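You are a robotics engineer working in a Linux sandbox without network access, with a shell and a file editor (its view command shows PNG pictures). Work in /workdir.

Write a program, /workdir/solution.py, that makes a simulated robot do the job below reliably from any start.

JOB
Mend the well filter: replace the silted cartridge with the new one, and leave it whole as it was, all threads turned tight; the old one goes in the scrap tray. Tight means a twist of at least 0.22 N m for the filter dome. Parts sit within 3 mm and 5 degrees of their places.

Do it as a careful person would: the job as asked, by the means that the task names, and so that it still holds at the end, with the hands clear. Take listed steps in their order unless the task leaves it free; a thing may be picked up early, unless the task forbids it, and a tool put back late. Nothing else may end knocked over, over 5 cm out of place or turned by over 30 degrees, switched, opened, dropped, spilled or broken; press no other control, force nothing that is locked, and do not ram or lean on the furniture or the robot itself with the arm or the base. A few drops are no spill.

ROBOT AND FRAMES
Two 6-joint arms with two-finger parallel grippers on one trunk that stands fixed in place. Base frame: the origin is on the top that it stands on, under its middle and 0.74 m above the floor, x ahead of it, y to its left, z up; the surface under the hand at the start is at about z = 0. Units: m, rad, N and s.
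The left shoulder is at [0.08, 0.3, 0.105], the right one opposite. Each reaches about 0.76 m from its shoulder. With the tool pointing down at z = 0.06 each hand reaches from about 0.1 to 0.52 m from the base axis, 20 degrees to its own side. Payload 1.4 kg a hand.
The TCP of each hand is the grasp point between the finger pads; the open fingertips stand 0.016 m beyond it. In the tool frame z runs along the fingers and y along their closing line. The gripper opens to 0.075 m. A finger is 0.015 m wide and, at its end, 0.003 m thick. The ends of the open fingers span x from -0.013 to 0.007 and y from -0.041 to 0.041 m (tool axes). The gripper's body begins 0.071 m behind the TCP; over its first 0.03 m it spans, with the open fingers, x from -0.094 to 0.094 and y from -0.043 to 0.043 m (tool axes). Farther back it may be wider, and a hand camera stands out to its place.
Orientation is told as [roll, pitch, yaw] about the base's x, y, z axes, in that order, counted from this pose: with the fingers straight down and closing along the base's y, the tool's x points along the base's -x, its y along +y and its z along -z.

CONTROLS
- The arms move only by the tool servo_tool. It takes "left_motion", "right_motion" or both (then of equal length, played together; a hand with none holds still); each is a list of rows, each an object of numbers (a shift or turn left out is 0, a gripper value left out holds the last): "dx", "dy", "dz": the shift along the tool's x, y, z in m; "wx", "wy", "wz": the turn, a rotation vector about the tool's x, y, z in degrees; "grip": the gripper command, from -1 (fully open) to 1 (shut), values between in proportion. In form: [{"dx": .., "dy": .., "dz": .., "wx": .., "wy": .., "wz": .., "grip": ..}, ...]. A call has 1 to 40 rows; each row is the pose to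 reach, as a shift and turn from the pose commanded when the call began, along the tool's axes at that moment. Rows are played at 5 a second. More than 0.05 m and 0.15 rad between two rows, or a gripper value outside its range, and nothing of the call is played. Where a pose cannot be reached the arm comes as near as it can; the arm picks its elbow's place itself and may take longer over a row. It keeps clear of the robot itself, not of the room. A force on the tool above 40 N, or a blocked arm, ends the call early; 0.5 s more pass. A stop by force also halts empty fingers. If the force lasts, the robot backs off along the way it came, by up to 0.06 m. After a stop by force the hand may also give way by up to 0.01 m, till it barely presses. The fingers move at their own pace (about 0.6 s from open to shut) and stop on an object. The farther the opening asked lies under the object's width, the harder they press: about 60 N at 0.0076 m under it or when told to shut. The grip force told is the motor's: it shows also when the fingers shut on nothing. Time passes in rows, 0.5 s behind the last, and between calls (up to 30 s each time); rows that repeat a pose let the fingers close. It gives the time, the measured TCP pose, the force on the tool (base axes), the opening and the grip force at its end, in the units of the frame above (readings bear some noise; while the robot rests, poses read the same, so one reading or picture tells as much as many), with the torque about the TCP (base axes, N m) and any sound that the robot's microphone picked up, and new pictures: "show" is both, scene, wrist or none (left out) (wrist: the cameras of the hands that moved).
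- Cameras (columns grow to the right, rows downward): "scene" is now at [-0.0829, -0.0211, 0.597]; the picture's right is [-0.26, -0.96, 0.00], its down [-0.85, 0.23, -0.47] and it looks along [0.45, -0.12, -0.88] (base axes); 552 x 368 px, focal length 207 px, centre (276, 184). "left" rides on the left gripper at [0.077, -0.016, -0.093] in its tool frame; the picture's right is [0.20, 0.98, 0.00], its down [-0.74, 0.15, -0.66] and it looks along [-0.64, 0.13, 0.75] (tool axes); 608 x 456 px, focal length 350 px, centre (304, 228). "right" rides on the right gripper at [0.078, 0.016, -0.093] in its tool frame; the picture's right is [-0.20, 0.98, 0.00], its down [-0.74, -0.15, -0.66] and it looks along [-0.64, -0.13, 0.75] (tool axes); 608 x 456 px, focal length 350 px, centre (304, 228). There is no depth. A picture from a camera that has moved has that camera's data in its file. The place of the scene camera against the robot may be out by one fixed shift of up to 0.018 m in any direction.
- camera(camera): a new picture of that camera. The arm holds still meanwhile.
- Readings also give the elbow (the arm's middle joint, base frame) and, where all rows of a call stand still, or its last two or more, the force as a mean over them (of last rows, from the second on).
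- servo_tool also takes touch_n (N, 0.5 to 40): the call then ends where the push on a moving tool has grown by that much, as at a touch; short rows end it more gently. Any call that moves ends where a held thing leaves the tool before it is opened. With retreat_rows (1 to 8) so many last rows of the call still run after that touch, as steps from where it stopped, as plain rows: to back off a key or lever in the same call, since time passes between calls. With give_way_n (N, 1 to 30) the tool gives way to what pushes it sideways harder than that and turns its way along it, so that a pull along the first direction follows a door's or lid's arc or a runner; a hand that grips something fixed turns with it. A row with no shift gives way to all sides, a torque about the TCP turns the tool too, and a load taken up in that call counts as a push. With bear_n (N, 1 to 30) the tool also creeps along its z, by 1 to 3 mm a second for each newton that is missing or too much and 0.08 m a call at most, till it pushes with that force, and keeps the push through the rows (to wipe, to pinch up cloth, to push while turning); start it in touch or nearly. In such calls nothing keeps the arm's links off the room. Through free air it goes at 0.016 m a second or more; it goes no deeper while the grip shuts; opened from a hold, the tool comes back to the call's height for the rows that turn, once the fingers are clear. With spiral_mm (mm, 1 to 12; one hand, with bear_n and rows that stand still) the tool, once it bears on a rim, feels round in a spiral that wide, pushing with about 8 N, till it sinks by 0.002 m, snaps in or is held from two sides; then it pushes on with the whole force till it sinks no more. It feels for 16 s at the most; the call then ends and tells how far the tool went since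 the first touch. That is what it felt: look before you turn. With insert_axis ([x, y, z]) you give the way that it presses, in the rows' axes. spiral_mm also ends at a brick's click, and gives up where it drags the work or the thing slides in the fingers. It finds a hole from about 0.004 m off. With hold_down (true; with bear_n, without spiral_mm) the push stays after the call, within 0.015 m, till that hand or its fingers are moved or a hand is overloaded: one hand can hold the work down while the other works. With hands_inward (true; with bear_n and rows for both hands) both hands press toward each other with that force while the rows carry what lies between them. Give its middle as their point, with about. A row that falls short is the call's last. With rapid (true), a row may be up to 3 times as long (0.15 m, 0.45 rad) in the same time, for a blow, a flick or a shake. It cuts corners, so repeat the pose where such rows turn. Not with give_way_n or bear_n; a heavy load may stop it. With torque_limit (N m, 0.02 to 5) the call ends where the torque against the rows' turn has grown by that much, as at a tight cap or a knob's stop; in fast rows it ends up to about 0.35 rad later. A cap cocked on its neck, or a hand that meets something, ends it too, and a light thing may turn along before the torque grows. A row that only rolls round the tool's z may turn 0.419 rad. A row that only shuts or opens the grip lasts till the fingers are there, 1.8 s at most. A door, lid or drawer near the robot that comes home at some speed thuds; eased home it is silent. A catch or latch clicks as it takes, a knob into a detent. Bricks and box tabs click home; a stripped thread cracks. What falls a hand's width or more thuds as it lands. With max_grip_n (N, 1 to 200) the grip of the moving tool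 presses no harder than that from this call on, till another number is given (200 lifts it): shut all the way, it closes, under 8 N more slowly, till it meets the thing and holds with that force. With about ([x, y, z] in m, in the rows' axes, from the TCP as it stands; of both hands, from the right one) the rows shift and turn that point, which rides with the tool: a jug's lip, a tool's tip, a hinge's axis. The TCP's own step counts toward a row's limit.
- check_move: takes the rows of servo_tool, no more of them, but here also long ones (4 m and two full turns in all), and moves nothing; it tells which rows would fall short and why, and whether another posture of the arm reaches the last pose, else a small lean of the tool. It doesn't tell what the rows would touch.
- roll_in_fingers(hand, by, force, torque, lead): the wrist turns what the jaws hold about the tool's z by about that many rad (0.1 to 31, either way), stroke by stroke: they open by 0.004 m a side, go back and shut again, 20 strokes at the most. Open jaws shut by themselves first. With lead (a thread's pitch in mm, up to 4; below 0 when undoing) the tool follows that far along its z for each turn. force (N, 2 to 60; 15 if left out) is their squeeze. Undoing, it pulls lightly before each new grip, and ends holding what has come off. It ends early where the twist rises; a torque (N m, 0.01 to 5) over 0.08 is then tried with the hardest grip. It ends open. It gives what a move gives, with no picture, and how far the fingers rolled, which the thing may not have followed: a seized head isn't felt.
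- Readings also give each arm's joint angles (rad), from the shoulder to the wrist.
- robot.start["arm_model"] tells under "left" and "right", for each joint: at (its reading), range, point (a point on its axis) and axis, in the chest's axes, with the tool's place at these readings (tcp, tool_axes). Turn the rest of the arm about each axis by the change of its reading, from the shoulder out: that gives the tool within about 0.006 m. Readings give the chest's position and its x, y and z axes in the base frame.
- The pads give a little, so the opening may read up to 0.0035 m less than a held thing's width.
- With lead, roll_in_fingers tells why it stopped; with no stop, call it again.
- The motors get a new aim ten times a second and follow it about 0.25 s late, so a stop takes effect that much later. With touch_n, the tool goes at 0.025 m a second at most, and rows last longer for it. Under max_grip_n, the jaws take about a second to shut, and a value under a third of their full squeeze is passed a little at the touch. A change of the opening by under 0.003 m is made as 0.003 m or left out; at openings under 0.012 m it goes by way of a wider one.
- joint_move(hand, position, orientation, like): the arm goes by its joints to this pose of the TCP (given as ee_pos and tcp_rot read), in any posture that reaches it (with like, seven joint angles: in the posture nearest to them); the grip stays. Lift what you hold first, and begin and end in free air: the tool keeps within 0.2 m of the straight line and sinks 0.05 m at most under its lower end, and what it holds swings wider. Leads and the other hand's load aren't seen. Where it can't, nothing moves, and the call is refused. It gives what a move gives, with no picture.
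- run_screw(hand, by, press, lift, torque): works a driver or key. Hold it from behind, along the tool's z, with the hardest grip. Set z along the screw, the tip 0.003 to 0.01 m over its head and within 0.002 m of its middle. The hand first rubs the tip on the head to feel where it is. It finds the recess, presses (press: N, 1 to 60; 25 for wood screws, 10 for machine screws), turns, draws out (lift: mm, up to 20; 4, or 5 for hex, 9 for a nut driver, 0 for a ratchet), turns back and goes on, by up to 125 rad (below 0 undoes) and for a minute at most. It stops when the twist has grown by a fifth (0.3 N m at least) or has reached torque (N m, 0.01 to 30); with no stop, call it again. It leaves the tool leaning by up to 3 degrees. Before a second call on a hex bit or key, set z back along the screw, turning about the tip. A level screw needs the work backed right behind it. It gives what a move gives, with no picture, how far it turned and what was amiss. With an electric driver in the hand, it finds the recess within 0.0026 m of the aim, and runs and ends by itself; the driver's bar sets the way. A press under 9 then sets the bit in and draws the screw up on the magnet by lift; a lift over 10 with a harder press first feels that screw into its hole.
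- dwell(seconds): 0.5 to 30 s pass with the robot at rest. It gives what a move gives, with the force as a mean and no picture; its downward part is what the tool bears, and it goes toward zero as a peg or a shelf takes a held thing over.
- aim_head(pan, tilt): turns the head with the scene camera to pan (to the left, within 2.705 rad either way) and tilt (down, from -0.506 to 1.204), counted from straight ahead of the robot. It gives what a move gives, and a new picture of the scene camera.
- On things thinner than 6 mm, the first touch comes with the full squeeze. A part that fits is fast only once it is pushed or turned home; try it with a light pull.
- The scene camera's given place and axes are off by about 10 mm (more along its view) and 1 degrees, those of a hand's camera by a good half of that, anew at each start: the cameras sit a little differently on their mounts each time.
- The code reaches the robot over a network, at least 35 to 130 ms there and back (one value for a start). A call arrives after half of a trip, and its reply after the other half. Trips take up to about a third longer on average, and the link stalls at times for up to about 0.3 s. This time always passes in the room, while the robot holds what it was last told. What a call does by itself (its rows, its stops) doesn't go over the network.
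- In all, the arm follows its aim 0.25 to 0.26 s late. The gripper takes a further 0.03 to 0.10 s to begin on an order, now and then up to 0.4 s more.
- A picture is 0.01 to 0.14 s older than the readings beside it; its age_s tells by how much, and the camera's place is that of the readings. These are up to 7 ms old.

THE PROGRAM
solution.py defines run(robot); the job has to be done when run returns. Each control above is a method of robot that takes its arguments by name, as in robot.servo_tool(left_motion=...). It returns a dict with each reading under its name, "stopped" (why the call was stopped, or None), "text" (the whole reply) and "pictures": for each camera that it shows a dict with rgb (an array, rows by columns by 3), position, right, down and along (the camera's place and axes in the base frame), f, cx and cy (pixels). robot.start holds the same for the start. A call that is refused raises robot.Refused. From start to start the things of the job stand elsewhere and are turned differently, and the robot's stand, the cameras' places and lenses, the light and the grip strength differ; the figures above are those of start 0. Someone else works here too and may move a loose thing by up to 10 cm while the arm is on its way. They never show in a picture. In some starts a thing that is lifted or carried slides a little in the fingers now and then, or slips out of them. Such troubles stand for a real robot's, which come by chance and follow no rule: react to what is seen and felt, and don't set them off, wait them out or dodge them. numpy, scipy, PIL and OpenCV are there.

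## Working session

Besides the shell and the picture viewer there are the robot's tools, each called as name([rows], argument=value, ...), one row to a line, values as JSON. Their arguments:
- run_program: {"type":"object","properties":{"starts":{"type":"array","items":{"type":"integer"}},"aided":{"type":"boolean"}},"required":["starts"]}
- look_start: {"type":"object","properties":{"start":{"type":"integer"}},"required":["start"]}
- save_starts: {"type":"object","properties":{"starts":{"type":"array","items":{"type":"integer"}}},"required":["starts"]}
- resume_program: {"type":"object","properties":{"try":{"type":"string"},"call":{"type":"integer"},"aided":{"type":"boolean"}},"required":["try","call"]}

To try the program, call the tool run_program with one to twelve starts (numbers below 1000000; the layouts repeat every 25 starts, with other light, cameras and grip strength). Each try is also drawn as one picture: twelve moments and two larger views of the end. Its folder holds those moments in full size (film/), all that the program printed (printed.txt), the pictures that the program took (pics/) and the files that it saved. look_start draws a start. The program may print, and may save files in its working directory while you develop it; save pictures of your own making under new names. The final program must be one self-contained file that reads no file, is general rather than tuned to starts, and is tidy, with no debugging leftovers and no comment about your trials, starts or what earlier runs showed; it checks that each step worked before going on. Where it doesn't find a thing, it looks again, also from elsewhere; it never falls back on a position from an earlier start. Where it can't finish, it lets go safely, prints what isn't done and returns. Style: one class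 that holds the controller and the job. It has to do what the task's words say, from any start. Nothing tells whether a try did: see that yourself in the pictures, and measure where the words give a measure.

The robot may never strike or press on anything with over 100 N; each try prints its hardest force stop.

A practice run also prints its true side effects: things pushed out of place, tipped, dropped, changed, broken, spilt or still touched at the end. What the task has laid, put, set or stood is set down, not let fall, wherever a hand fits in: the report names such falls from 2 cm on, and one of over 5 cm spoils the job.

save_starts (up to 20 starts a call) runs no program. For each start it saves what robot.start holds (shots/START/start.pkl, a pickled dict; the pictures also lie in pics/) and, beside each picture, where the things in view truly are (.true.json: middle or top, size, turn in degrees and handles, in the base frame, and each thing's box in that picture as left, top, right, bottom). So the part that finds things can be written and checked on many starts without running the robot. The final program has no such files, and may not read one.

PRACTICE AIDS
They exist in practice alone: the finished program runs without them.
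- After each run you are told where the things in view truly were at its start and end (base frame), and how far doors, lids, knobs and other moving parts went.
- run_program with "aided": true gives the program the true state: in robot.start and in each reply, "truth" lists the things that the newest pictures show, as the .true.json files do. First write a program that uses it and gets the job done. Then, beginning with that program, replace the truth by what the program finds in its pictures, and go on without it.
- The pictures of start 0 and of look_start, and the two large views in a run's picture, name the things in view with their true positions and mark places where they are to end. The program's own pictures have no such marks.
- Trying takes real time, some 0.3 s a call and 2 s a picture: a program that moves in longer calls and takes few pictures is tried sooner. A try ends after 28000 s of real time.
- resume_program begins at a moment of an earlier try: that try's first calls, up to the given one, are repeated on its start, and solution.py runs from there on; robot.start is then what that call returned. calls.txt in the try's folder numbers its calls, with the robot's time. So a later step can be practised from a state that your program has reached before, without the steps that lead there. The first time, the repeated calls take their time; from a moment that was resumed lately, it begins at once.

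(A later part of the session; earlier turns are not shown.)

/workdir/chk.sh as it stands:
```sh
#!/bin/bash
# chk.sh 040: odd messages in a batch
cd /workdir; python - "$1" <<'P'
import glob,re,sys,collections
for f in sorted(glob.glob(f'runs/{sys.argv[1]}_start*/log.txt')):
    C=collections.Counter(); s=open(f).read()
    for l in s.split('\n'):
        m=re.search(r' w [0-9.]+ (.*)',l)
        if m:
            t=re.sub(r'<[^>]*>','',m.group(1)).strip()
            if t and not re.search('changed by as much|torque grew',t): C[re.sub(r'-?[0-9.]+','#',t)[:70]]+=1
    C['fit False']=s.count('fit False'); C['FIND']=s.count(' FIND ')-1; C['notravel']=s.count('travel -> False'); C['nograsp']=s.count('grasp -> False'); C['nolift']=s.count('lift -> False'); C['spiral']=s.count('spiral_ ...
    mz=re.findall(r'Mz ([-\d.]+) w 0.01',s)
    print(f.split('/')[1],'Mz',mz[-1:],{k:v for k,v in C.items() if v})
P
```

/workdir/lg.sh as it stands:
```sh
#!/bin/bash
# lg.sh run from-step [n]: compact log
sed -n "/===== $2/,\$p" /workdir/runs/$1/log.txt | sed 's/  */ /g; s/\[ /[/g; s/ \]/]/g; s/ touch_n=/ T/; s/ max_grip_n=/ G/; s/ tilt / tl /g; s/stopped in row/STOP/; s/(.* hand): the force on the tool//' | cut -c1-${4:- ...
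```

run_program(starts=[240,206,211,218,221,247,216,223,224,229,201,207], aided=true)

```text
start 240: the program ran to its end; ended at 727 s after 413 calls; force stops 0; side effects: none; picture: runs/040_start240/film.png
truly, at the start (base frame, m): new cartridge middle [0.319, 0.386, 0.035], turned 40.0 degrees; wire screen middle [0.389, 0.318, 0.071], turned -135.0 degrees; sealing bung middle [0.389, 0.318, 0.106], turned -135.0 degrees; filter dome middle [0.389, 0.318, 0.102], turned -135.0 degrees; silted cartridge middle [0.389, 0.318, 0.063], turned -135.0 degrees; scrap top [0.214, 0.1, 0.004], turned 126.0 degrees; scrap tray middle [0.214, 0.1, 0.018], turned 126.0 degrees; leaflet middle [0.569, 0.02, 0.133], turned -148.0 degrees; seal grease box middle [0.159, -0.499, 0.028], turned -120.0 degrees
truly, at the end (base frame, m): wire screen middle [0.389, 0.32, 0.071], turned -131.0 degrees; filter dome middle [0.389, 0.318, 0.102], turned 4.0 degrees; silted cartridge middle [0.213, 0.1, 0.039], turned 173.0 degrees; leaflet middle [0.569, 0.02, 0.133], turned -148.0 degrees; scrap tray middle [0.214, 0.1, 0.018], turned 126.0 degrees; seal grease box middle [0.159, -0.499, 0.028], turned -120.0 degrees
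calls 413 real 1181

start 206: the program ran to its end; ended at 604 s after 332 calls; force stops 0; side effects: none; picture: runs/040_start206/film.png
truly, at the start (base frame, m): new cartridge middle [0.474, -0.278, 0.035], turned 120.0 degrees; wire screen middle [0.247, -0.177, 0.071], turned -45.0 degrees; filter dome middle [0.247, -0.177, 0.102], turned -45.0 degrees; scrap tray middle [0.537, -0.438, 0.018], turned -45.0 degrees; leaflet middle [0.486, 0.008, 0.133], turned -41.0 degrees
truly, at the end (base frame, m): wire screen middle [0.249, -0.177, 0.071], turned -45.0 degrees; filter dome middle [0.247, -0.177, 0.102], turned 30.0 degrees; silted cartridge middle [0.489, -0.419, 0.039], turned -92.0 degrees; leaflet middle [0.486, 0.008, 0.133], turned -41.0 degrees; scrap tray middle [0.537, -0.438, 0.018], turned -45.0 degrees
calls 332 real 1036

start 211: the program ran to its end; ended at 652 s after 368 calls; force stops 0; side effects: none; picture: runs/040_start211/film.png
truly, at the start (base frame, m): new cartridge middle [0.35, -0.326, 0.035], turned 155.0 degrees; wire screen middle [0.247, -0.177, 0.071], turned -45.0 degrees; filter dome middle [0.247, -0.177, 0.102], turned -45.0 degrees; silted cartridge middle [0.247, -0.177, 0.063], turned -45.0 degrees; scrap top [0.537, -0.438, 0.004], turned -45.0 degrees; scrap tray middle [0.537, -0.438, 0.018], turned -45.0 degrees; leaflet middle [0.54, -0.011, 0.133], turned -43.0 degrees
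truly, at the end (base frame, m): wire screen middle [0.248, -0.177, 0.071], turned -44.0 degrees; filter dome middle [0.247, -0.177, 0.102], turned 22.0 degrees; silted cartridge middle [0.488, -0.419, 0.039], turned -89.0 degrees; leaflet middle [0.54, -0.011, 0.133], turned -43.0 degrees; scrap tray middle [0.537, -0.438, 0.018], turned -45.0 degrees
Trying again, because the dome slipped out of the fingers.
Trying again, because the dome slipped out of the fingers.
calls 368 real 1089

start 218: the program ran to its end; ended at 589 s after 328 calls; force stops 0; side effects: none; picture: runs/040_start218/film.png
truly, at the start (base frame, m): new cartridge middle [0.497, -0.208, 0.035], turned 24.0 degrees; wire screen middle [0.247, -0.177, 0.071], turned -45.0 degrees; filter dome middle [0.247, -0.177, 0.102], turned -45.0 degrees; scrap top [0.537, -0.438, 0.004], turned -45.0 degrees; scrap tray middle [0.537, -0.438, 0.018], turned -45.0 degrees; leaflet middle [0.521, 0.027, 0.133], turned -37.0 degrees
truly, at the end (base frame, m): wire screen middle [0.248, -0.176, 0.07], turned -45.0 degrees; filter dome middle [0.247, -0.177, 0.102], turned 33.0 degrees; silted cartridge middle [0.491, -0.419, 0.039], turned -81.0 degrees; leaflet middle [0.521, 0.027, 0.133], turned -37.0 degrees; scrap tray middle [0.537, -0.438, 0.018], turned -45.0 degrees
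calls 328 real 967

start 221: the program ran to its end; ended at 630 s after 337 calls; force stops 0; side effects: none; picture: runs/040_start221/film.png
truly, at the start (base frame, m): new cartridge middle [0.124, -0.012, 0.035], turned 46.0 degrees; wire screen middle [0.25, 0.1, 0.071], turned -90.0 degrees; filter dome middle [0.25, 0.1, 0.102], turned -90.0 degrees; scrap top [0.27, -0.29, 0.004], turned -90.0 degrees; scrap tray middle [0.27, -0.29, 0.018], turned -90.0 degrees; leaflet middle [0.536, 0.077, 0.133], turned -85.0 degrees; seal grease box middle [0.665, -0.64, 0.028], turned -75.0 degrees
truly, at the end (base frame, m): new cartridge middle [0.25, 0.101, 0.063], turned 35.0 degrees; wire screen middle [0.251, 0.102, 0.07], turned -115.0 degrees; filter dome middle [0.25, 0.1, 0.102], turned -47.0 degrees; silted cartridge middle [0.27, -0.288, 0.039], turned -102.0 degrees; scrap top [0.27, -0.29, 0.004], turned -90.0 degrees; scrap tray middle [0.27, -0.29, 0.018], turned -90.0 degrees; leaflet middle [0.536, 0.077, 0.133], turned -85.0 degrees
calls 337 real 1049

start 247: the program ran to its end; ended at 717 s after 385 calls; force stops 0; side effects: none; picture: runs/040_start247/film.png
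truly, at the start (base frame, m): new cartridge middle [0.324, 0.051, 0.035], turned 137.0 degrees; wire screen middle [0.2, 0.15, 0.071], turned -90.0 degrees; filter dome middle [0.2, 0.15, 0.102], turned -90.0 degrees; scrap top [0.22, -0.24, 0.004], turned -90.0 degrees; leaflet middle [0.517, 0.148, 0.133], turned -79.0 degrees; scrap tray middle [0.22, -0.24, 0.018], turned -90.0 degrees; seal grease box middle [0.615, -0.59, 0.028], turned -75.0 degrees
truly, at the end (base frame, m): wire screen middle [0.2, 0.151, 0.071], turned -90.0 degrees; filter dome middle [0.2, 0.15, 0.102], turned -48.0 degrees; silted cartridge middle [0.233, -0.197, 0.039], turned 179.0 degrees; scrap top [0.22, -0.24, 0.004], turned -90.0 degrees; scrap tray middle [0.22, -0.24, 0.018], turned -90.0 degrees; leaflet middle [0.517, 0.148, 0.133], turned -79.0 degrees; seal grease box middle [0.615, -0.59, 0.028], turned -75.0 degrees
Trying again, because there is no clear way for the arm.
calls 385 real 1178

start 216: the program ran to its end; ended at 577 s after 315 calls; force stops 0; side effects: none; picture: runs/040_start216/film.png
truly, at the start (base frame, m): new cartridge middle [0.224, -0.141, 0.035], turned 113.0 degrees; wire screen middle [0.25, 0.1, 0.071], turned -90.0 degrees; filter dome middle [0.25, 0.1, 0.102], turned -90.0 degrees; scrap top [0.27, -0.29, 0.004], turned -90.0 degrees; scrap tray middle [0.27, -0.29, 0.018], turned -90.0 degrees; leaflet middle [0.598, 0.035, 0.133], turned -99.0 degrees; seal grease box middle [0.665, -0.64, 0.028], turned -75.0 degrees
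truly, at the end (base frame, m): new cartridge middle [0.224, -0.141, 0.035], turned 113.0 degrees; wire screen middle [0.342, 0.21, 0.031], turned -60.0 degrees; sealing bung middle [0.379, -0.056, 0.018], turned 179.0 degrees; filter dome middle [0.11, 0.08, 0.049], turned -76.0 degrees; silted cartridge middle [0.25, 0.1, 0.063], turned -90.0 degrees; scrap top [0.27, -0.29, 0.004], turned -90.0 degrees; scrap tray middle [0.27, -0.29, 0.018], turned -90.0 degrees; leaflet middle [0.598, 0.035, 0.133], turned -99.0 degrees; seal grease box middle [0.665, -0.64, 0.028], turned -75.0 degrees
Trying again, because the screen slipped out of the fingers.
Trying again, because the screen couldn't be taken.
Trying again, because the screen couldn't be taken.
Trying again, because the screen couldn't be taken.
Stopped, because the screen couldn't be taken. Not done: set the screen aside, scrap the old cartridge, fit the new cartridge, refit the screen, refit the dome, tighten the dome
calls 315 real 955

start 223: the program ran to its end; ended at 661 s after 344 calls; force stops 0; side effects: none; picture: runs/040_start223/film.png
truly, at the start (base frame, m): new cartridge middle [0.098, 0.064, 0.035], turned -157.0 degrees; wire screen middle [0.25, 0.1, 0.071], turned -90.0 degrees; filter dome middle [0.25, 0.1, 0.102], turned -90.0 degrees; scrap top [0.27, -0.29, 0.004], turned -90.0 degrees; scrap tray middle [0.27, -0.29, 0.018], turned -90.0 degrees; leaflet middle [0.571, -0.056, 0.133], turned -96.0 degrees; seal grease box middle [0.665, -0.64, 0.028], turned -75.0 degrees
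truly, at the end (base frame, m): wire screen middle [0.251, 0.1, 0.071], turned -91.0 degrees; filter dome middle [0.25, 0.1, 0.102], turned -48.0 degrees; silted cartridge middle [0.268, -0.289, 0.039], turned -122.0 degrees; scrap top [0.27, -0.29, 0.004], turned -90.0 degrees; scrap tray middle [0.27, -0.29, 0.018], turned -90.0 degrees; leaflet middle [0.571, -0.056, 0.133], turned -96.0 degrees
calls 344 real 1048

start 224: the program ran to its end; ended at 652 s after 348 calls; force stops 0; side effects: none; picture: runs/040_start224/film.png
truly, at the start (base frame, m): new cartridge middle [0.103, 0.058, 0.035], turned -110.0 degrees; wire screen middle [0.25, 0.1, 0.071], turned -90.0 degrees; filter dome middle [0.25, 0.1, 0.102], turned -90.0 degrees; scrap top [0.27, -0.29, 0.004], turned -90.0 degrees; scrap tray middle [0.27, -0.29, 0.018], turned -90.0 degrees; leaflet middle [0.57, 0.083, 0.133], turned -103.0 degrees; seal grease box middle [0.665, -0.64, 0.028], turned -75.0 degrees
truly, at the end (base frame, m): wire screen middle [0.251, 0.1, 0.071], turned -90.0 degrees; filter dome middle [0.25, 0.1, 0.102], turned -47.0 degrees; silted cartridge middle [0.268, -0.292, 0.039], turned -101.0 degrees; scrap top [0.27, -0.29, 0.004], turned -90.0 degrees; scrap tray middle [0.27, -0.29, 0.018], turned -90.0 degrees; leaflet middle [0.57, 0.083, 0.133], turned -103.0 degrees
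calls 348 real 1061

start 229: the program ran to its end; ended at 631 s after 322 calls; force stops 0; side effects: none; picture: runs/040_start229/film.png
truly, at the start (base frame, m): new cartridge middle [0.334, 0.124, 0.035], turned 77.0 degrees; wire screen middle [0.212, 0.212, 0.071], turned 45.0 degrees; filter dome middle [0.212, 0.212, 0.102], turned 45.0 degrees; scrap top [0.474, 0.502, 0.004], turned 45.0 degrees; scrap tray middle [0.474, 0.502, 0.018], turned 45.0 degrees
truly, at the end (base frame, m): wire screen middle [0.214, 0.212, 0.071], turned 45.0 degrees; filter dome middle [0.212, 0.212, 0.102], turned 149.0 degrees; silted cartridge middle [0.439, 0.489, 0.039], turned 53.0 degrees; scrap top [0.474, 0.502, 0.004], turned 45.0 degrees; scrap tray middle [0.474, 0.502, 0.018], turned 45.0 degrees; leaflet middle [-0.015, 0.505, 0.133], turned 48.0 degrees
calls 322 real 1003

start 201: the program ran to its end; ended at 677 s after 363 calls; force stops 0; side effects: none; picture: runs/040_start201/film.png
truly, at the start (base frame, m): new cartridge middle [0.409, -0.229, 0.035], turned 39.0 degrees; wire screen middle [0.247, -0.177, 0.071], turned -45.0 degrees; filter dome middle [0.247, -0.177, 0.102], turned -45.0 degrees; scrap top [0.537, -0.438, 0.004], turned -45.0 degrees; scrap tray middle [0.537, -0.438, 0.018], turned -45.0 degrees; leaflet middle [0.532, -0.028, 0.133], turned -37.0 degrees
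truly, at the end (base frame, m): wire screen middle [0.248, -0.176, 0.071], turned -44.0 degrees; filter dome middle [0.247, -0.177, 0.102], turned 32.0 degrees; silted cartridge middle [0.489, -0.421, 0.039], turned -93.0 degrees; leaflet middle [0.532, -0.028, 0.133], turned -37.0 degrees; scrap tray middle [0.537, -0.438, 0.018], turned -45.0 degrees
calls 363 real 1093

start 207: the program ran to its end; ended at 643 s after 341 calls; force stops 0; side effects: none; picture: runs/040_start207/film.png
truly, at the start (base frame, m): new cartridge middle [0.256, -0.377, 0.035], turned 35.0 degrees; wire screen middle [0.247, -0.177, 0.071], turned -45.0 degrees; filter dome middle [0.247, -0.177, 0.102], turned -45.0 degrees; scrap tray middle [0.537, -0.438, 0.018], turned -45.0 degrees; leaflet middle [0.612, -0.146, 0.133], turned -45.0 degrees
truly, at the end (base frame, m): wire screen middle [0.249, -0.176, 0.071], turned -45.0 degrees; filter dome middle [0.247, -0.177, 0.102], turned 34.0 degrees; silted cartridge middle [0.491, -0.419, 0.039], turned -96.0 degrees; scrap tray middle [0.537, -0.438, 0.018], turned -45.0 degrees; leaflet middle [0.612, -0.146, 0.133], turned -45.0 degrees
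calls 341 real 1081
```

```bash
cd /workdir && ./chk.sh 040; ./lg.sh 040_start216 set_the_screen_aside 42 200 | grep -v " n=[1-7] " ; grep -n -B12 -A8 "FREE_HAND" runs/040_start247/log.txt | sed 's/  */ /g' | cut -c1-170 | head -34
```

```text
040_start201 Mz ['1.26'] {}
040_start206 Mz ['0.91'] {}
040_start207 Mz ['1.12'] {}
040_start211 Mz ['1.39'] {'stopped in row # (right hand): the held thing left the tool; the comma': 2}
040_start216 Mz ['-0.1'] {'stopped in row # (left hand): the held thing left the tool; the comman': 1, 'fit False': 72, 'FIND': 24}
040_start218 Mz ['1.13'] {}
040_start221 Mz ['1.0'] {}
040_start223 Mz ['1.05'] {}
040_start224 Mz ['1.18'] {}
040_start229 Mz ['1.0'] {'notravel': 3}
040_start240 Mz ['1.28'] {}
040_start247 Mz ['1.01'] {'left hand out of reach, approached as far as the arm can: row # (row #': 2, 'fit False': 1, 'notravel': 2}
115 ===== set_the_screen_aside
116 search new cartridge scene 0.97 [-29.7 -244.8 0.] 0
116 parking -> @[356.5 288.8 0.]
116 TAKE screen @[356.5 288.8 0.] [381s]
116 plan -> (left 0.175 -0.827)
117 t=227 l n=9 [-20.8 25.4 148.3] yaw -47 tl 9.6 F [0 0 3] Mz 0.07 w 0.075 
118 fit True {'filter': 0.92, 'screen': 0.75, 'bung': 0.78} tool [0.4 0.3 0.2] moved [-1.1 0.8 -0.] err[-1. 0.8 -0.5] tl 0.2/0
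119 GRASP screen @[251.8 91.5 90.] [389s]
124 LIFT screen @[251.7 91.6 40.] filter [399s]
130 PARK screen @[356.5 288.8 0.] [422s]
130 BRING screen @[356.5 288.8 0.] [422s]
131 inhand screen 0.26 slid [-1. 0.6 -0.5] -0.6 was err[-1. 1.1 -1.5] tl 0.3/0 now err[0.1 0.8 -0.8] tl 0.3/0
132 t=248 l n=17 [97.6 174.9 156.2] yaw -7 tl 9.0 F [0 0 -1] Mz -0.04 w 0.003 <scre err[4.2 66.5 105.1] tl 0.8/0> STOP 10 (left hand): the held thing left the tool; the commanded pose is now the measu
132 FREE_HAND [434s]
135 search new cartridge scene 0.97 [-29.7 -244.8 0.] 0
135 parking -> @[356.5 288.8 0.]
135 TAKE screen @[356.5 288.8 0.] [441s]
135 plan -> (left 0.175 -0.118)
136 t=256 l n=9 [66. 179.2 110.6] yaw -7 tl 9.9 F [4 0 2] Mz 0.06 w 0.075 
137 search screen hand 0.96 [94.9 109.7 0.] 0
137 fit False {'filter': 0.36, 'screen': 0.76, 'bung': 0.15} tool [0. 0. 0.] moved [0. 0. 0.] err[0.8 1.5 -0.5] tl 0.0/0
138 t=259 l n=10 [69.8 163. 121.4] yaw 22 tl 10.3 F [-4 1 -3] Mz -0.11 w 0.075 
139 search screen hand 0.97 [94.9 109.7 0.] 0
139 fit False {'filter': 0.0, 'screen': 0.78, 'bung': 0.11} tool [0. 0. 0.] moved [0. 0. 0.] err[0.8 1.5 -0.5] tl 0.0/0
140 t=263 l n=15 [71.6 194.5 119.1] yaw -35 tl 9.6 F [3 0 2] Mz 0.07 w 0.075 
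141 search screen hand 0.98 [93.9 108.7 0.] 0
141 fit False {'filter': 0.94, 'screen': 0.79, 'bung': 0.22} tool [0. 0. 0.] moved [0. 0. 0.] err[-0.2 0.5 -0.5] tl 0.0/0
141 FIND screen [460s]
215-147 t=294 l n=4 [ 1. 0.3 95.5] yaw 2 tilt 34.0 F [-2 4 -4] Mz 0.05 w 0.0469 <old err[ 0.7 -0.2 0.1] tilt 0.6/0>
216-148 t=295 l n=4 [ 0.1 1.1 104.9] yaw 2 tilt 33.9 F [-1 2 -4] Mz 0.03 w 0.0469 <old err[ 0.7 -0.2 -0.5] tilt 0.8/0>
217-149 t=297 l n=4 [ 0.4 -0.9 114.6] yaw 2 tilt 34.1 F [ 1 0 -3] Mz 0.07 w 0.0469 <old err[0.1 0.5 0.2] tilt 0.7/0>
218-150 t=298 l n=4 [ 1.3 -0.8 125.4] yaw 2 tilt 34.2 F [-2 3 -4] Mz 0.09 w 0.0469 <old err[1.1 0.6 0. ] tilt 0.7/0>
219-151 t=300 l n=4 [ 0.8 0.1 134.2] yaw 2 tilt 34.0 F [-1 2 -5] Mz 0.05 w 0.0469 <old err[ 0.5 0.6 -0.2] tilt 0.6/0>
220-151 PARK old cartridge @[ 232.3 -198.1 4. ] [548s]
221-151 BRING old cartridge @[ 232.3 -198.1 4. ] [548s]
222-152 inhand old cartridge 0.32 slid [ 1.5 -0.1 -1.1] -1.0 was err[ 0.5 0.6 -0.2] tilt 0.6/0 now err[-0.9 0.5 -0.1] tilt 0.4/0
223-153 t=304 l n=20 [ 39.7 -344.2 152.7] yaw -68 tilt 35.3 F [-3 10 -6] Mz 0.08 w 0.0469 <old err[ 0.7 -0. 0.4] tilt 1.7/1> left hand out of reach, approached as far as 
224-153 travel -> False
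225-154 t=306 l n=7 [ 39.4 -344.4 153. ] yaw -69 tilt 35.3 F [-2 5 -2] Mz 0.04 w 0.0469 <old err[-0.5 -0.2 0.7] tilt 1.6/1> left hand out of reach, approached as far as t
226-154 travel -> False
227:154 FREE_HAND [561s]
228-155 search new cartridge scene 0.83 [122.8 -98.2 0. ] 0
229-155 parking -> @[130.7 -22.9 0. ]
230-155 PARK old cartridge @[130.7 -22.9 0. ] [564s]
231-155 BRING old cartridge @[130.7 -22.9 0. ] [564s]
232-156 inhand old cartridge 0.33 slid [-0.1 -0. 0.1] 0.0 was err[ 0.5 -0.2 0.6] tilt 1.6/1 now err[ 0.5 -0.3 0.5] tilt 1.6/1
233-157 t=311 l n=15 [ -58.5 -180.9 80. ] yaw -79 tilt 33.6 F [0 1 3] Mz 0.03 w 0.0469 <old err[ 0.2 -0.9 -0.4] tilt 0.1/1>
234-158 inhand old cartridge 0.28 slid [-2.6 0.5 2. ] -0.0 was err[ 0.2 -0.9 -0.4] tilt 0.1/1 now err[ 1.3 -4.1 -0.6] tilt 0.1/1
235-158 bring -> (-1.355 shot)
--
542-376 twist -> -0.021
543-377 t=705 l n=4 [ -0.8 -0.4 149.6] yaw -42 tilt 0.2 F [ -7 5 -12] Mz 0.48 w 0.0126 
544-377 twist -> -0.040
545-378 t=706 l n=4 [ -0.4 -0.2 149.8] yaw -46 tilt 0.1 F [ -3 5 -16] Mz 0.5 w 0.0126 
546-378 twist -> -0.060
547-379 t=708 l n=4 [ -0.7 -0.5 149.8] yaw -48 tilt 0.2 F [ -4 5 -16] Mz 0.5 w 0.0126 
548-379 twist -> -0.045
549-380 t=709 l n=4 [ -0.5 -0.3 149.8] yaw -49 tilt 0.2 F [ -1 5 -14] Mz 1.01 w 0.0126 
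550-380 twist -> -0.011
551-381 t=711 l n=2 [ 3.2 1.2 151.6] yaw -54 tilt 0.3 F [ 1 -1 -1] Mz 0.02 w 0.0748 
552-382 t=711 l n=1 [ 4. 0.3 161.3] yaw -54 tilt 0.7 F [-3 3 -2] Mz 0.08 w 0.0748 
553-382 screw_on -> True
```

View /workdir/runs/040_start216/film.png

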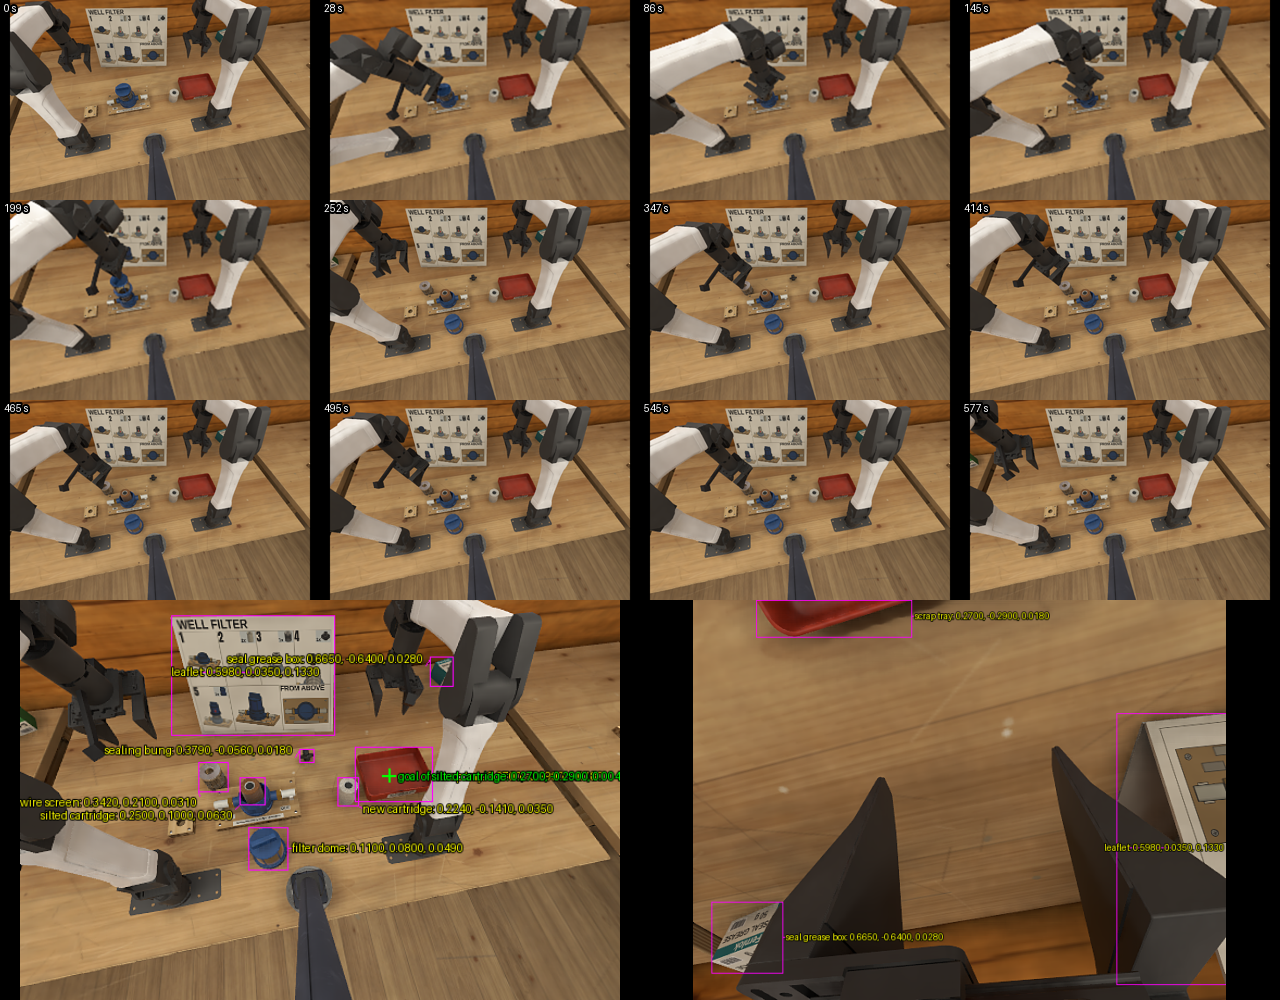

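```bash
cd /workdir; ls; wc -l src/*.py; cat mk.sh; cat src/a_head.py
```

```text
chk.sh
lg.sh
mk.sh
pics
runs
shots
solution.py
src
start0
work
  262 src/a_head.py
  150 src/b_arm.py
  277 src/b_vision.py
  263 src/c_motion.py
  471 src/d_job.py
 1423 total
#!/bin/bash
cd /workdir
if [ "$1" = final ]; then cat src/*.py > solution.py; else cat src/*.py work/debug.py > solution.py; [ -n "$1" ] && echo "RESUME=('$1','$2')" >> solution.py; fi
python -m pyflakes solution.py 2>/dev/null | grep -v "imported but\|redefinition\|RESUME\|never used" ; python -c "import ast;ast.parse(open('solution.py').read())"
"""Replaces the cartridge of a well filter.

The dome is unscrewed and set aside, and so is the screen with its bung. The silted
cartridge goes into the scrap tray, the new one takes its seat, and screen and dome
go back on. The scene camera finds things roughly. The hand cameras fit the things'
outlines, and the same fit estimates how far each arm truly is from where its motors
read it. Poses are 4 x 4 matrices in the base frame; a thing's origin is its foot.
"""
from contextlib import suppress
from types import SimpleNamespace as Record

import cv2
import numpy as np
from scipy.linalg import block_diag
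from scipy.ndimage import map_coordinates
from scipy.spatial import ConvexHull
from scipy.spatial.transform import Rotation

MM, DEG = 1e-3, np.pi / 180
UP = np.array([0.0, 0.0, 1.0])
DOWNWARD = np.diag([-1.0, 1.0, -1.0, 1.0])
JOINTS = [0, 1, 3, 4, 5, 6]
BLUE, PALE, STEEL, DARK, RED, BROWN, SHADE = range(7)


# ---------------------------------------------------------------- rigid motions

def pose(shift=(0, 0, 0), turn=(0, 0, 0)):
    """The 4 x 4 pose of a shift and a rotation vector."""
    result = np.eye(4)
    result[:3, :3] = cv2.Rodrigues(np.array(turn, float))[0]
    result[:3, 3] = shift
    return result


def framed(position, axes):
    """The pose with this position and these three axes."""
    result = pose(position)
    result[:3, :3] = Rotation.from_matrix(np.transpose(axes)).as_matrix()
    return result


def camera_pose(picture):
    return framed(picture["position"], [picture[axis] for axis in ("right", "down", "along")])


def upright(point, yaw=0.0):
    return pose(point, yaw * UP)


def raised(place, height):
    return pose(height * UP) @ place


def turned(place, turn, pivot):
    """A pose turned by a rotation vector about a point."""
    return pose(pivot, turn) @ pose(-np.asarray(pivot)) @ place


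def gap(start, end):
    """The shift and the rotation vector from one pose to another."""
    turn = Rotation.from_matrix(end[:3, :3] @ start[:3, :3].T).as_rotvec()
    return end[:3, 3] - start[:3, 3], turn


def blend(start, end, share):
    shift, turn = gap(start, end)
    return pose(shift * share) @ turned(start, turn * share, start[:3, 3])


def between(start, end, step):
    """Even steps on the straight way from one pose to another."""
    shift, turn = gap(start, end)
    count = int(max(norm(shift) / step, norm(turn) / 0.11)) + 1
    return [blend(start, end, k / count) for k in range(1, count + 1)]


def direction(heading):
    return np.array([np.cos(heading), np.sin(heading), 0])


def hand_pose(point, heading, tilt):
    """The tool at a point, with its fingers tilted from straight down toward a heading."""
    return upright(point, heading) @ pose(turn=(0, -tilt, 0)) @ DOWNWARD


def apply(place, points):
    return points @ np.swapaxes(place[..., :3, :3], -1, -2) + place[..., None, :3, 3]


def norm(vectors):
    return np.linalg.norm(vectors, axis=-1)


def wrap(angle, period=2 * np.pi):
    return (angle + period / 2) % period - period / 2


def yaw_of(place):
    """The direction at right angles to a pose's y axis, seen from above."""
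    return np.arctan2(-place[0, 1], place[1, 1])


def ramp(values, low, high):
    return np.clip((values - low) / (high - low), 0, 1)


def grid(*axes):
    return np.stack(np.meshgrid(*axes, indexing="ij"), -1).reshape(-1, len(axes))


def span(half, step):
    return np.arange(-round(half / step), round(half / step) + 1) * step


def standing(rows):
    """Upright poses from rows of x, y, z and yaw."""
    result = np.tile(np.eye(4), (len(rows), 1, 1))
    result[:, :3, :3] = Rotation.from_rotvec(rows[:, 3:] * UP).as_matrix()
    result[:, :3, 3] = rows[:, :3]
    return result


# ---------------------------------------------------------------- shapes (in mm)

def box(xs, ys, zs):
    return grid(xs, ys, zs)


def prism(radius, bottom, top, count=24):
    angles = np.arange(count) * 2 * np.pi / count
    return np.array([(radius * np.cos(a), radius * np.sin(a), z) for a in angles for z in (bottom, top)])


def line(start, end, outward, material, step=3.0):
    """Edge samples: point, tangent, outward direction and the material inside."""
    start, end = np.array(start, float), np.array(end, float)
    count = max(2, int(norm(end - start) / step))
    tangent = (end - start) / norm(end - start)
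    return [(*(start + (end - start) * (k + 0.5) / count), *tangent, *outward, material) for k in range(count)]


def polygon(corners, material, step=3.0):
    corners = np.array(corners, float)
    samples = []
    for start, end in zip(corners, np.roll(corners, 1, 0)):
        outward = (start + end) / 2 - corners.mean(0)
        samples += line(start, end, outward / norm(outward), material, step)
    return samples


def plate(x, y, z, length, width, material, step=3.0):
    signs = (1, 1), (1, -1), (-1, -1), (-1, 1)
    return polygon([(x + i * length / 2, y + j * width / 2, z) for i, j in signs], material, step)


def disc(x, y, z, radius, material, count):
    angles = np.arange(count) * 2 * np.pi / count
    return [(x + radius * c, y + radius * s, z, -s, c, 0, c, s, 0, material)
            for c, s in zip(np.cos(angles), np.sin(angles))]


def drum(radius, bottom, top, material, ends=(-1, 1), step=3.0):
    """Silhouette samples of a cylinder: radius, height, share of the arc, end and material."""
    heights = np.arange(bottom + step / 2, top, step)
    shares = np.linspace(-0.92, 0.92, int(2.9 * radius / step))
    return ([(radius, z, side, 0, material) for z in heights for side in (-1, 1)]
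            + [(radius, top if end > 0 else bottom, share, end, material) for end in ends for share in shares])


def arc(radius, height):
    """Samples of the near half of a ring round a cylinder."""
    return drum(radius, height, height, SHADE, [-1])


def shape(solids, edges=(), drums=(), wall=0, grip=0, stride=8, period=0):
    """A thing as convex solids, fixed edges and silhouettes that move with the eye.

    Where the edges top a wall of some height, those that face the eye drop to its foot.
    grip is the height at which the thing is held, stride the step of a search for it,
    and period the turn in degrees after which it looks the same, 0 for a round thing.
    """
    edges, drums, corners = np.reshape(edges, (-1, 10)), np.reshape(drums, (-1, 5)), np.vstack(solids) * MM
    planes = [np.unique(ConvexHull(np.multiply(s, MM)).equations.round(7), axis=0) for s in solids]
    return Record(planes=planes, corners=corners, radius=norm(corners[:, :2]).max(), height=corners[:, 2].max(),
                  wall=wall * MM, grip=grip * MM * UP, stride=stride * MM, period=period * DEG,
                  edges=edges[:, :9] * ([MM] * 3 + [1] * 6), drums=drums[:, :4] * [MM, MM, 1, 1],
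                  material=np.r_[edges[:, 9], drums[:, 4]].astype(int))


def outline(form, eyes):
    """Points, tangents and outward directions of a shape's edges, seen from each eye."""
    radius, height, share, end = form.drums.T
    x, y, z = eyes.T[:, :, None]
    half = np.arccos(np.minimum(radius / np.hypot(x, y), 1))
    angle = np.arctan2(y, x) + np.where(end * (z - height) > 0, np.pi + share * (np.pi - half), share * half)
    c, s, level = np.cos(angle), np.sin(angle), abs(end)
    columns = radius * c, radius * s, height, -s * level, c * level, 1 - level, c, s, end
    fixed = np.repeat(form.edges[None], len(eyes), 0)
    fixed[..., 2] -= form.wall * (((eyes[:, None] - fixed[..., :3]) * fixed[..., 6:]).sum(-1) > 0)
    return np.split(np.concatenate([fixed, np.stack(np.broadcast_arrays(*columns), -1)], 1), 3, -1)


def distance(form, points):
    """A lower bound of the distance from points, in the shape's frame, to its solids."""
    return np.min([(points @ p[:, :3].T + p[:, 3]).max(-1) for p in form.planes], 0)


def blocks(form, eye, points, shrink=0.8 * MM):
    """Whether the shape lies between the eye and each of the points."""
    blocked = np.zeros(len(points), bool)
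    for planes in form.planes:
        start = planes[:, :3] @ eye + planes[:, 3] + shrink
        rate = (points - eye) @ planes[:, :3].T + 1e-12
        crossing = -start / rate
        blocked |= np.where(rate < 0, crossing, 0).max(1).clip(0) < np.where(rate > 0, crossing, 1).min(1).clip(max=1)
    return blocked


def cartridge(material, core):
    return shape([prism(24, 0, 68.8)], disc(0, 0, 68.7, *core, 24) + disc(0, 0, 68.2, 23.9, SHADE, 36),
                 drum(23.9, 1, 67.8, material), grip=58)


def finger_section(z, back, outer):
    return box((back, 7), (0, outer), (z,))


SHAPES = {
    "filter": shape(
        [box((-110, 110), (-60, 60), (0, 14)), prism(41, 14, 50), prism(35, 50, 63),
         box((-106, 106), (-12, 12), (20, 47)), box((-226, -154), (-60, 10), (0, 22))],
        plate(0, -52, 14, 130, 12.2, PALE) + [s for x in (-72, 72) for s in plate(x, -32, 14, 26.2, 12.2, PALE)]
        + [s for x in (-98, 98) for y in (-48, 48) for s in disc(x, y, 14, 3.9, STEEL, 10)],
        drum(43.6, 14.5, 15, BLUE, [-1]) + drum(41.1, 22, 49.7, BLUE, [1]) + drum(34.1, 63, 63.5, BLUE, [1]),
        stride=10, period=360),
    "dome": shape(
        [prism(41, 0, 14), prism(35.8, 14, 75), box((-26, 26), (-6, 6), (75, 96))],
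        plate(0, 0, 95.3, 54.1, 12, SHADE) + plate(0, 0, 76.8, 54.6, 12.4, SHADE),
        drum(41.5, 2, 12, BLUE, []) + drum(41, 12, 12.6, BLUE, [1]) + drum(35.8, 70.1, 74.1, BLUE), grip=97),
    "screen": shape([prism(28.2, 0, 60)], disc(0, 0, 59.8, 28.2, STEEL, 48),
                    drum(27.9, 0, 45, SHADE, [-1]) + arc(28, 5) + arc(28, 52)
                    + [s for k in range(6) for s in arc(27.5, 17.5 + 5.6 * k)[::2]], grip=50),
    "bung": shape([prism(8, 0, 12), prism(22, 12, 16), prism(9, 16, 32)], (),
                  drum(21.75, 11.4, 16.1, DARK) + arc(21.8, 16.3) + drum(9.1, 16, 31.3, DARK, [1], 1) + arc(9, 31),
                  grip=35, stride=6),
    "old cartridge": cartridge(BROWN, (12, STEEL)),
    "new cartridge": cartridge(PALE, (9.5, DARK)),
    "tray": shape([box((-95, 95), (-70, 70), (0, 35))],
                  [s for s in plate(0, 0, 35, 188, 138, RED, 5) if abs(s[0]) < 83 or abs(s[1]) < 58],
                  wall=34, stride=22, period=180),
    "leaflet": shape([np.vstack([box((-210, 210), (-97, 97), (0,)), box((-210, 210), (45, 60), (265,))])],
                     polygon([(-210, -96, 0), (210, -96, 0), (210, 55, 265), (-210, 55, 265)], PALE, 30),
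                     stride=35, period=360),
    "wall": shape([box((-2000, 2000), (500, 2000), (0, 1000))]),  # in the filter's frame
    "finger": shape(
        [np.vstack([finger_section(15, -3, 2), finger_section(-10, -25, 6)]),
         np.vstack([finger_section(-10, -25, 6), finger_section(-55, -55, 23), finger_section(-71, -55, 27)])],
        line((7.3, 2.5, 12), (7.35, 5.3, -4), (0, 1, 0), DARK, 2) + line((7.75, 9.3, -20), (8, 19.5, -45), (0, 1, 0), DARK)
        + line((-6.7, -0.5, 11), (-29.2, 0.3, -15), (0, -1, 0), DARK)
        + line((5.4, 0.7, 16), (5.4, 2.3, 16), (1, 0, 1), DARK, 0.25)),
}
```

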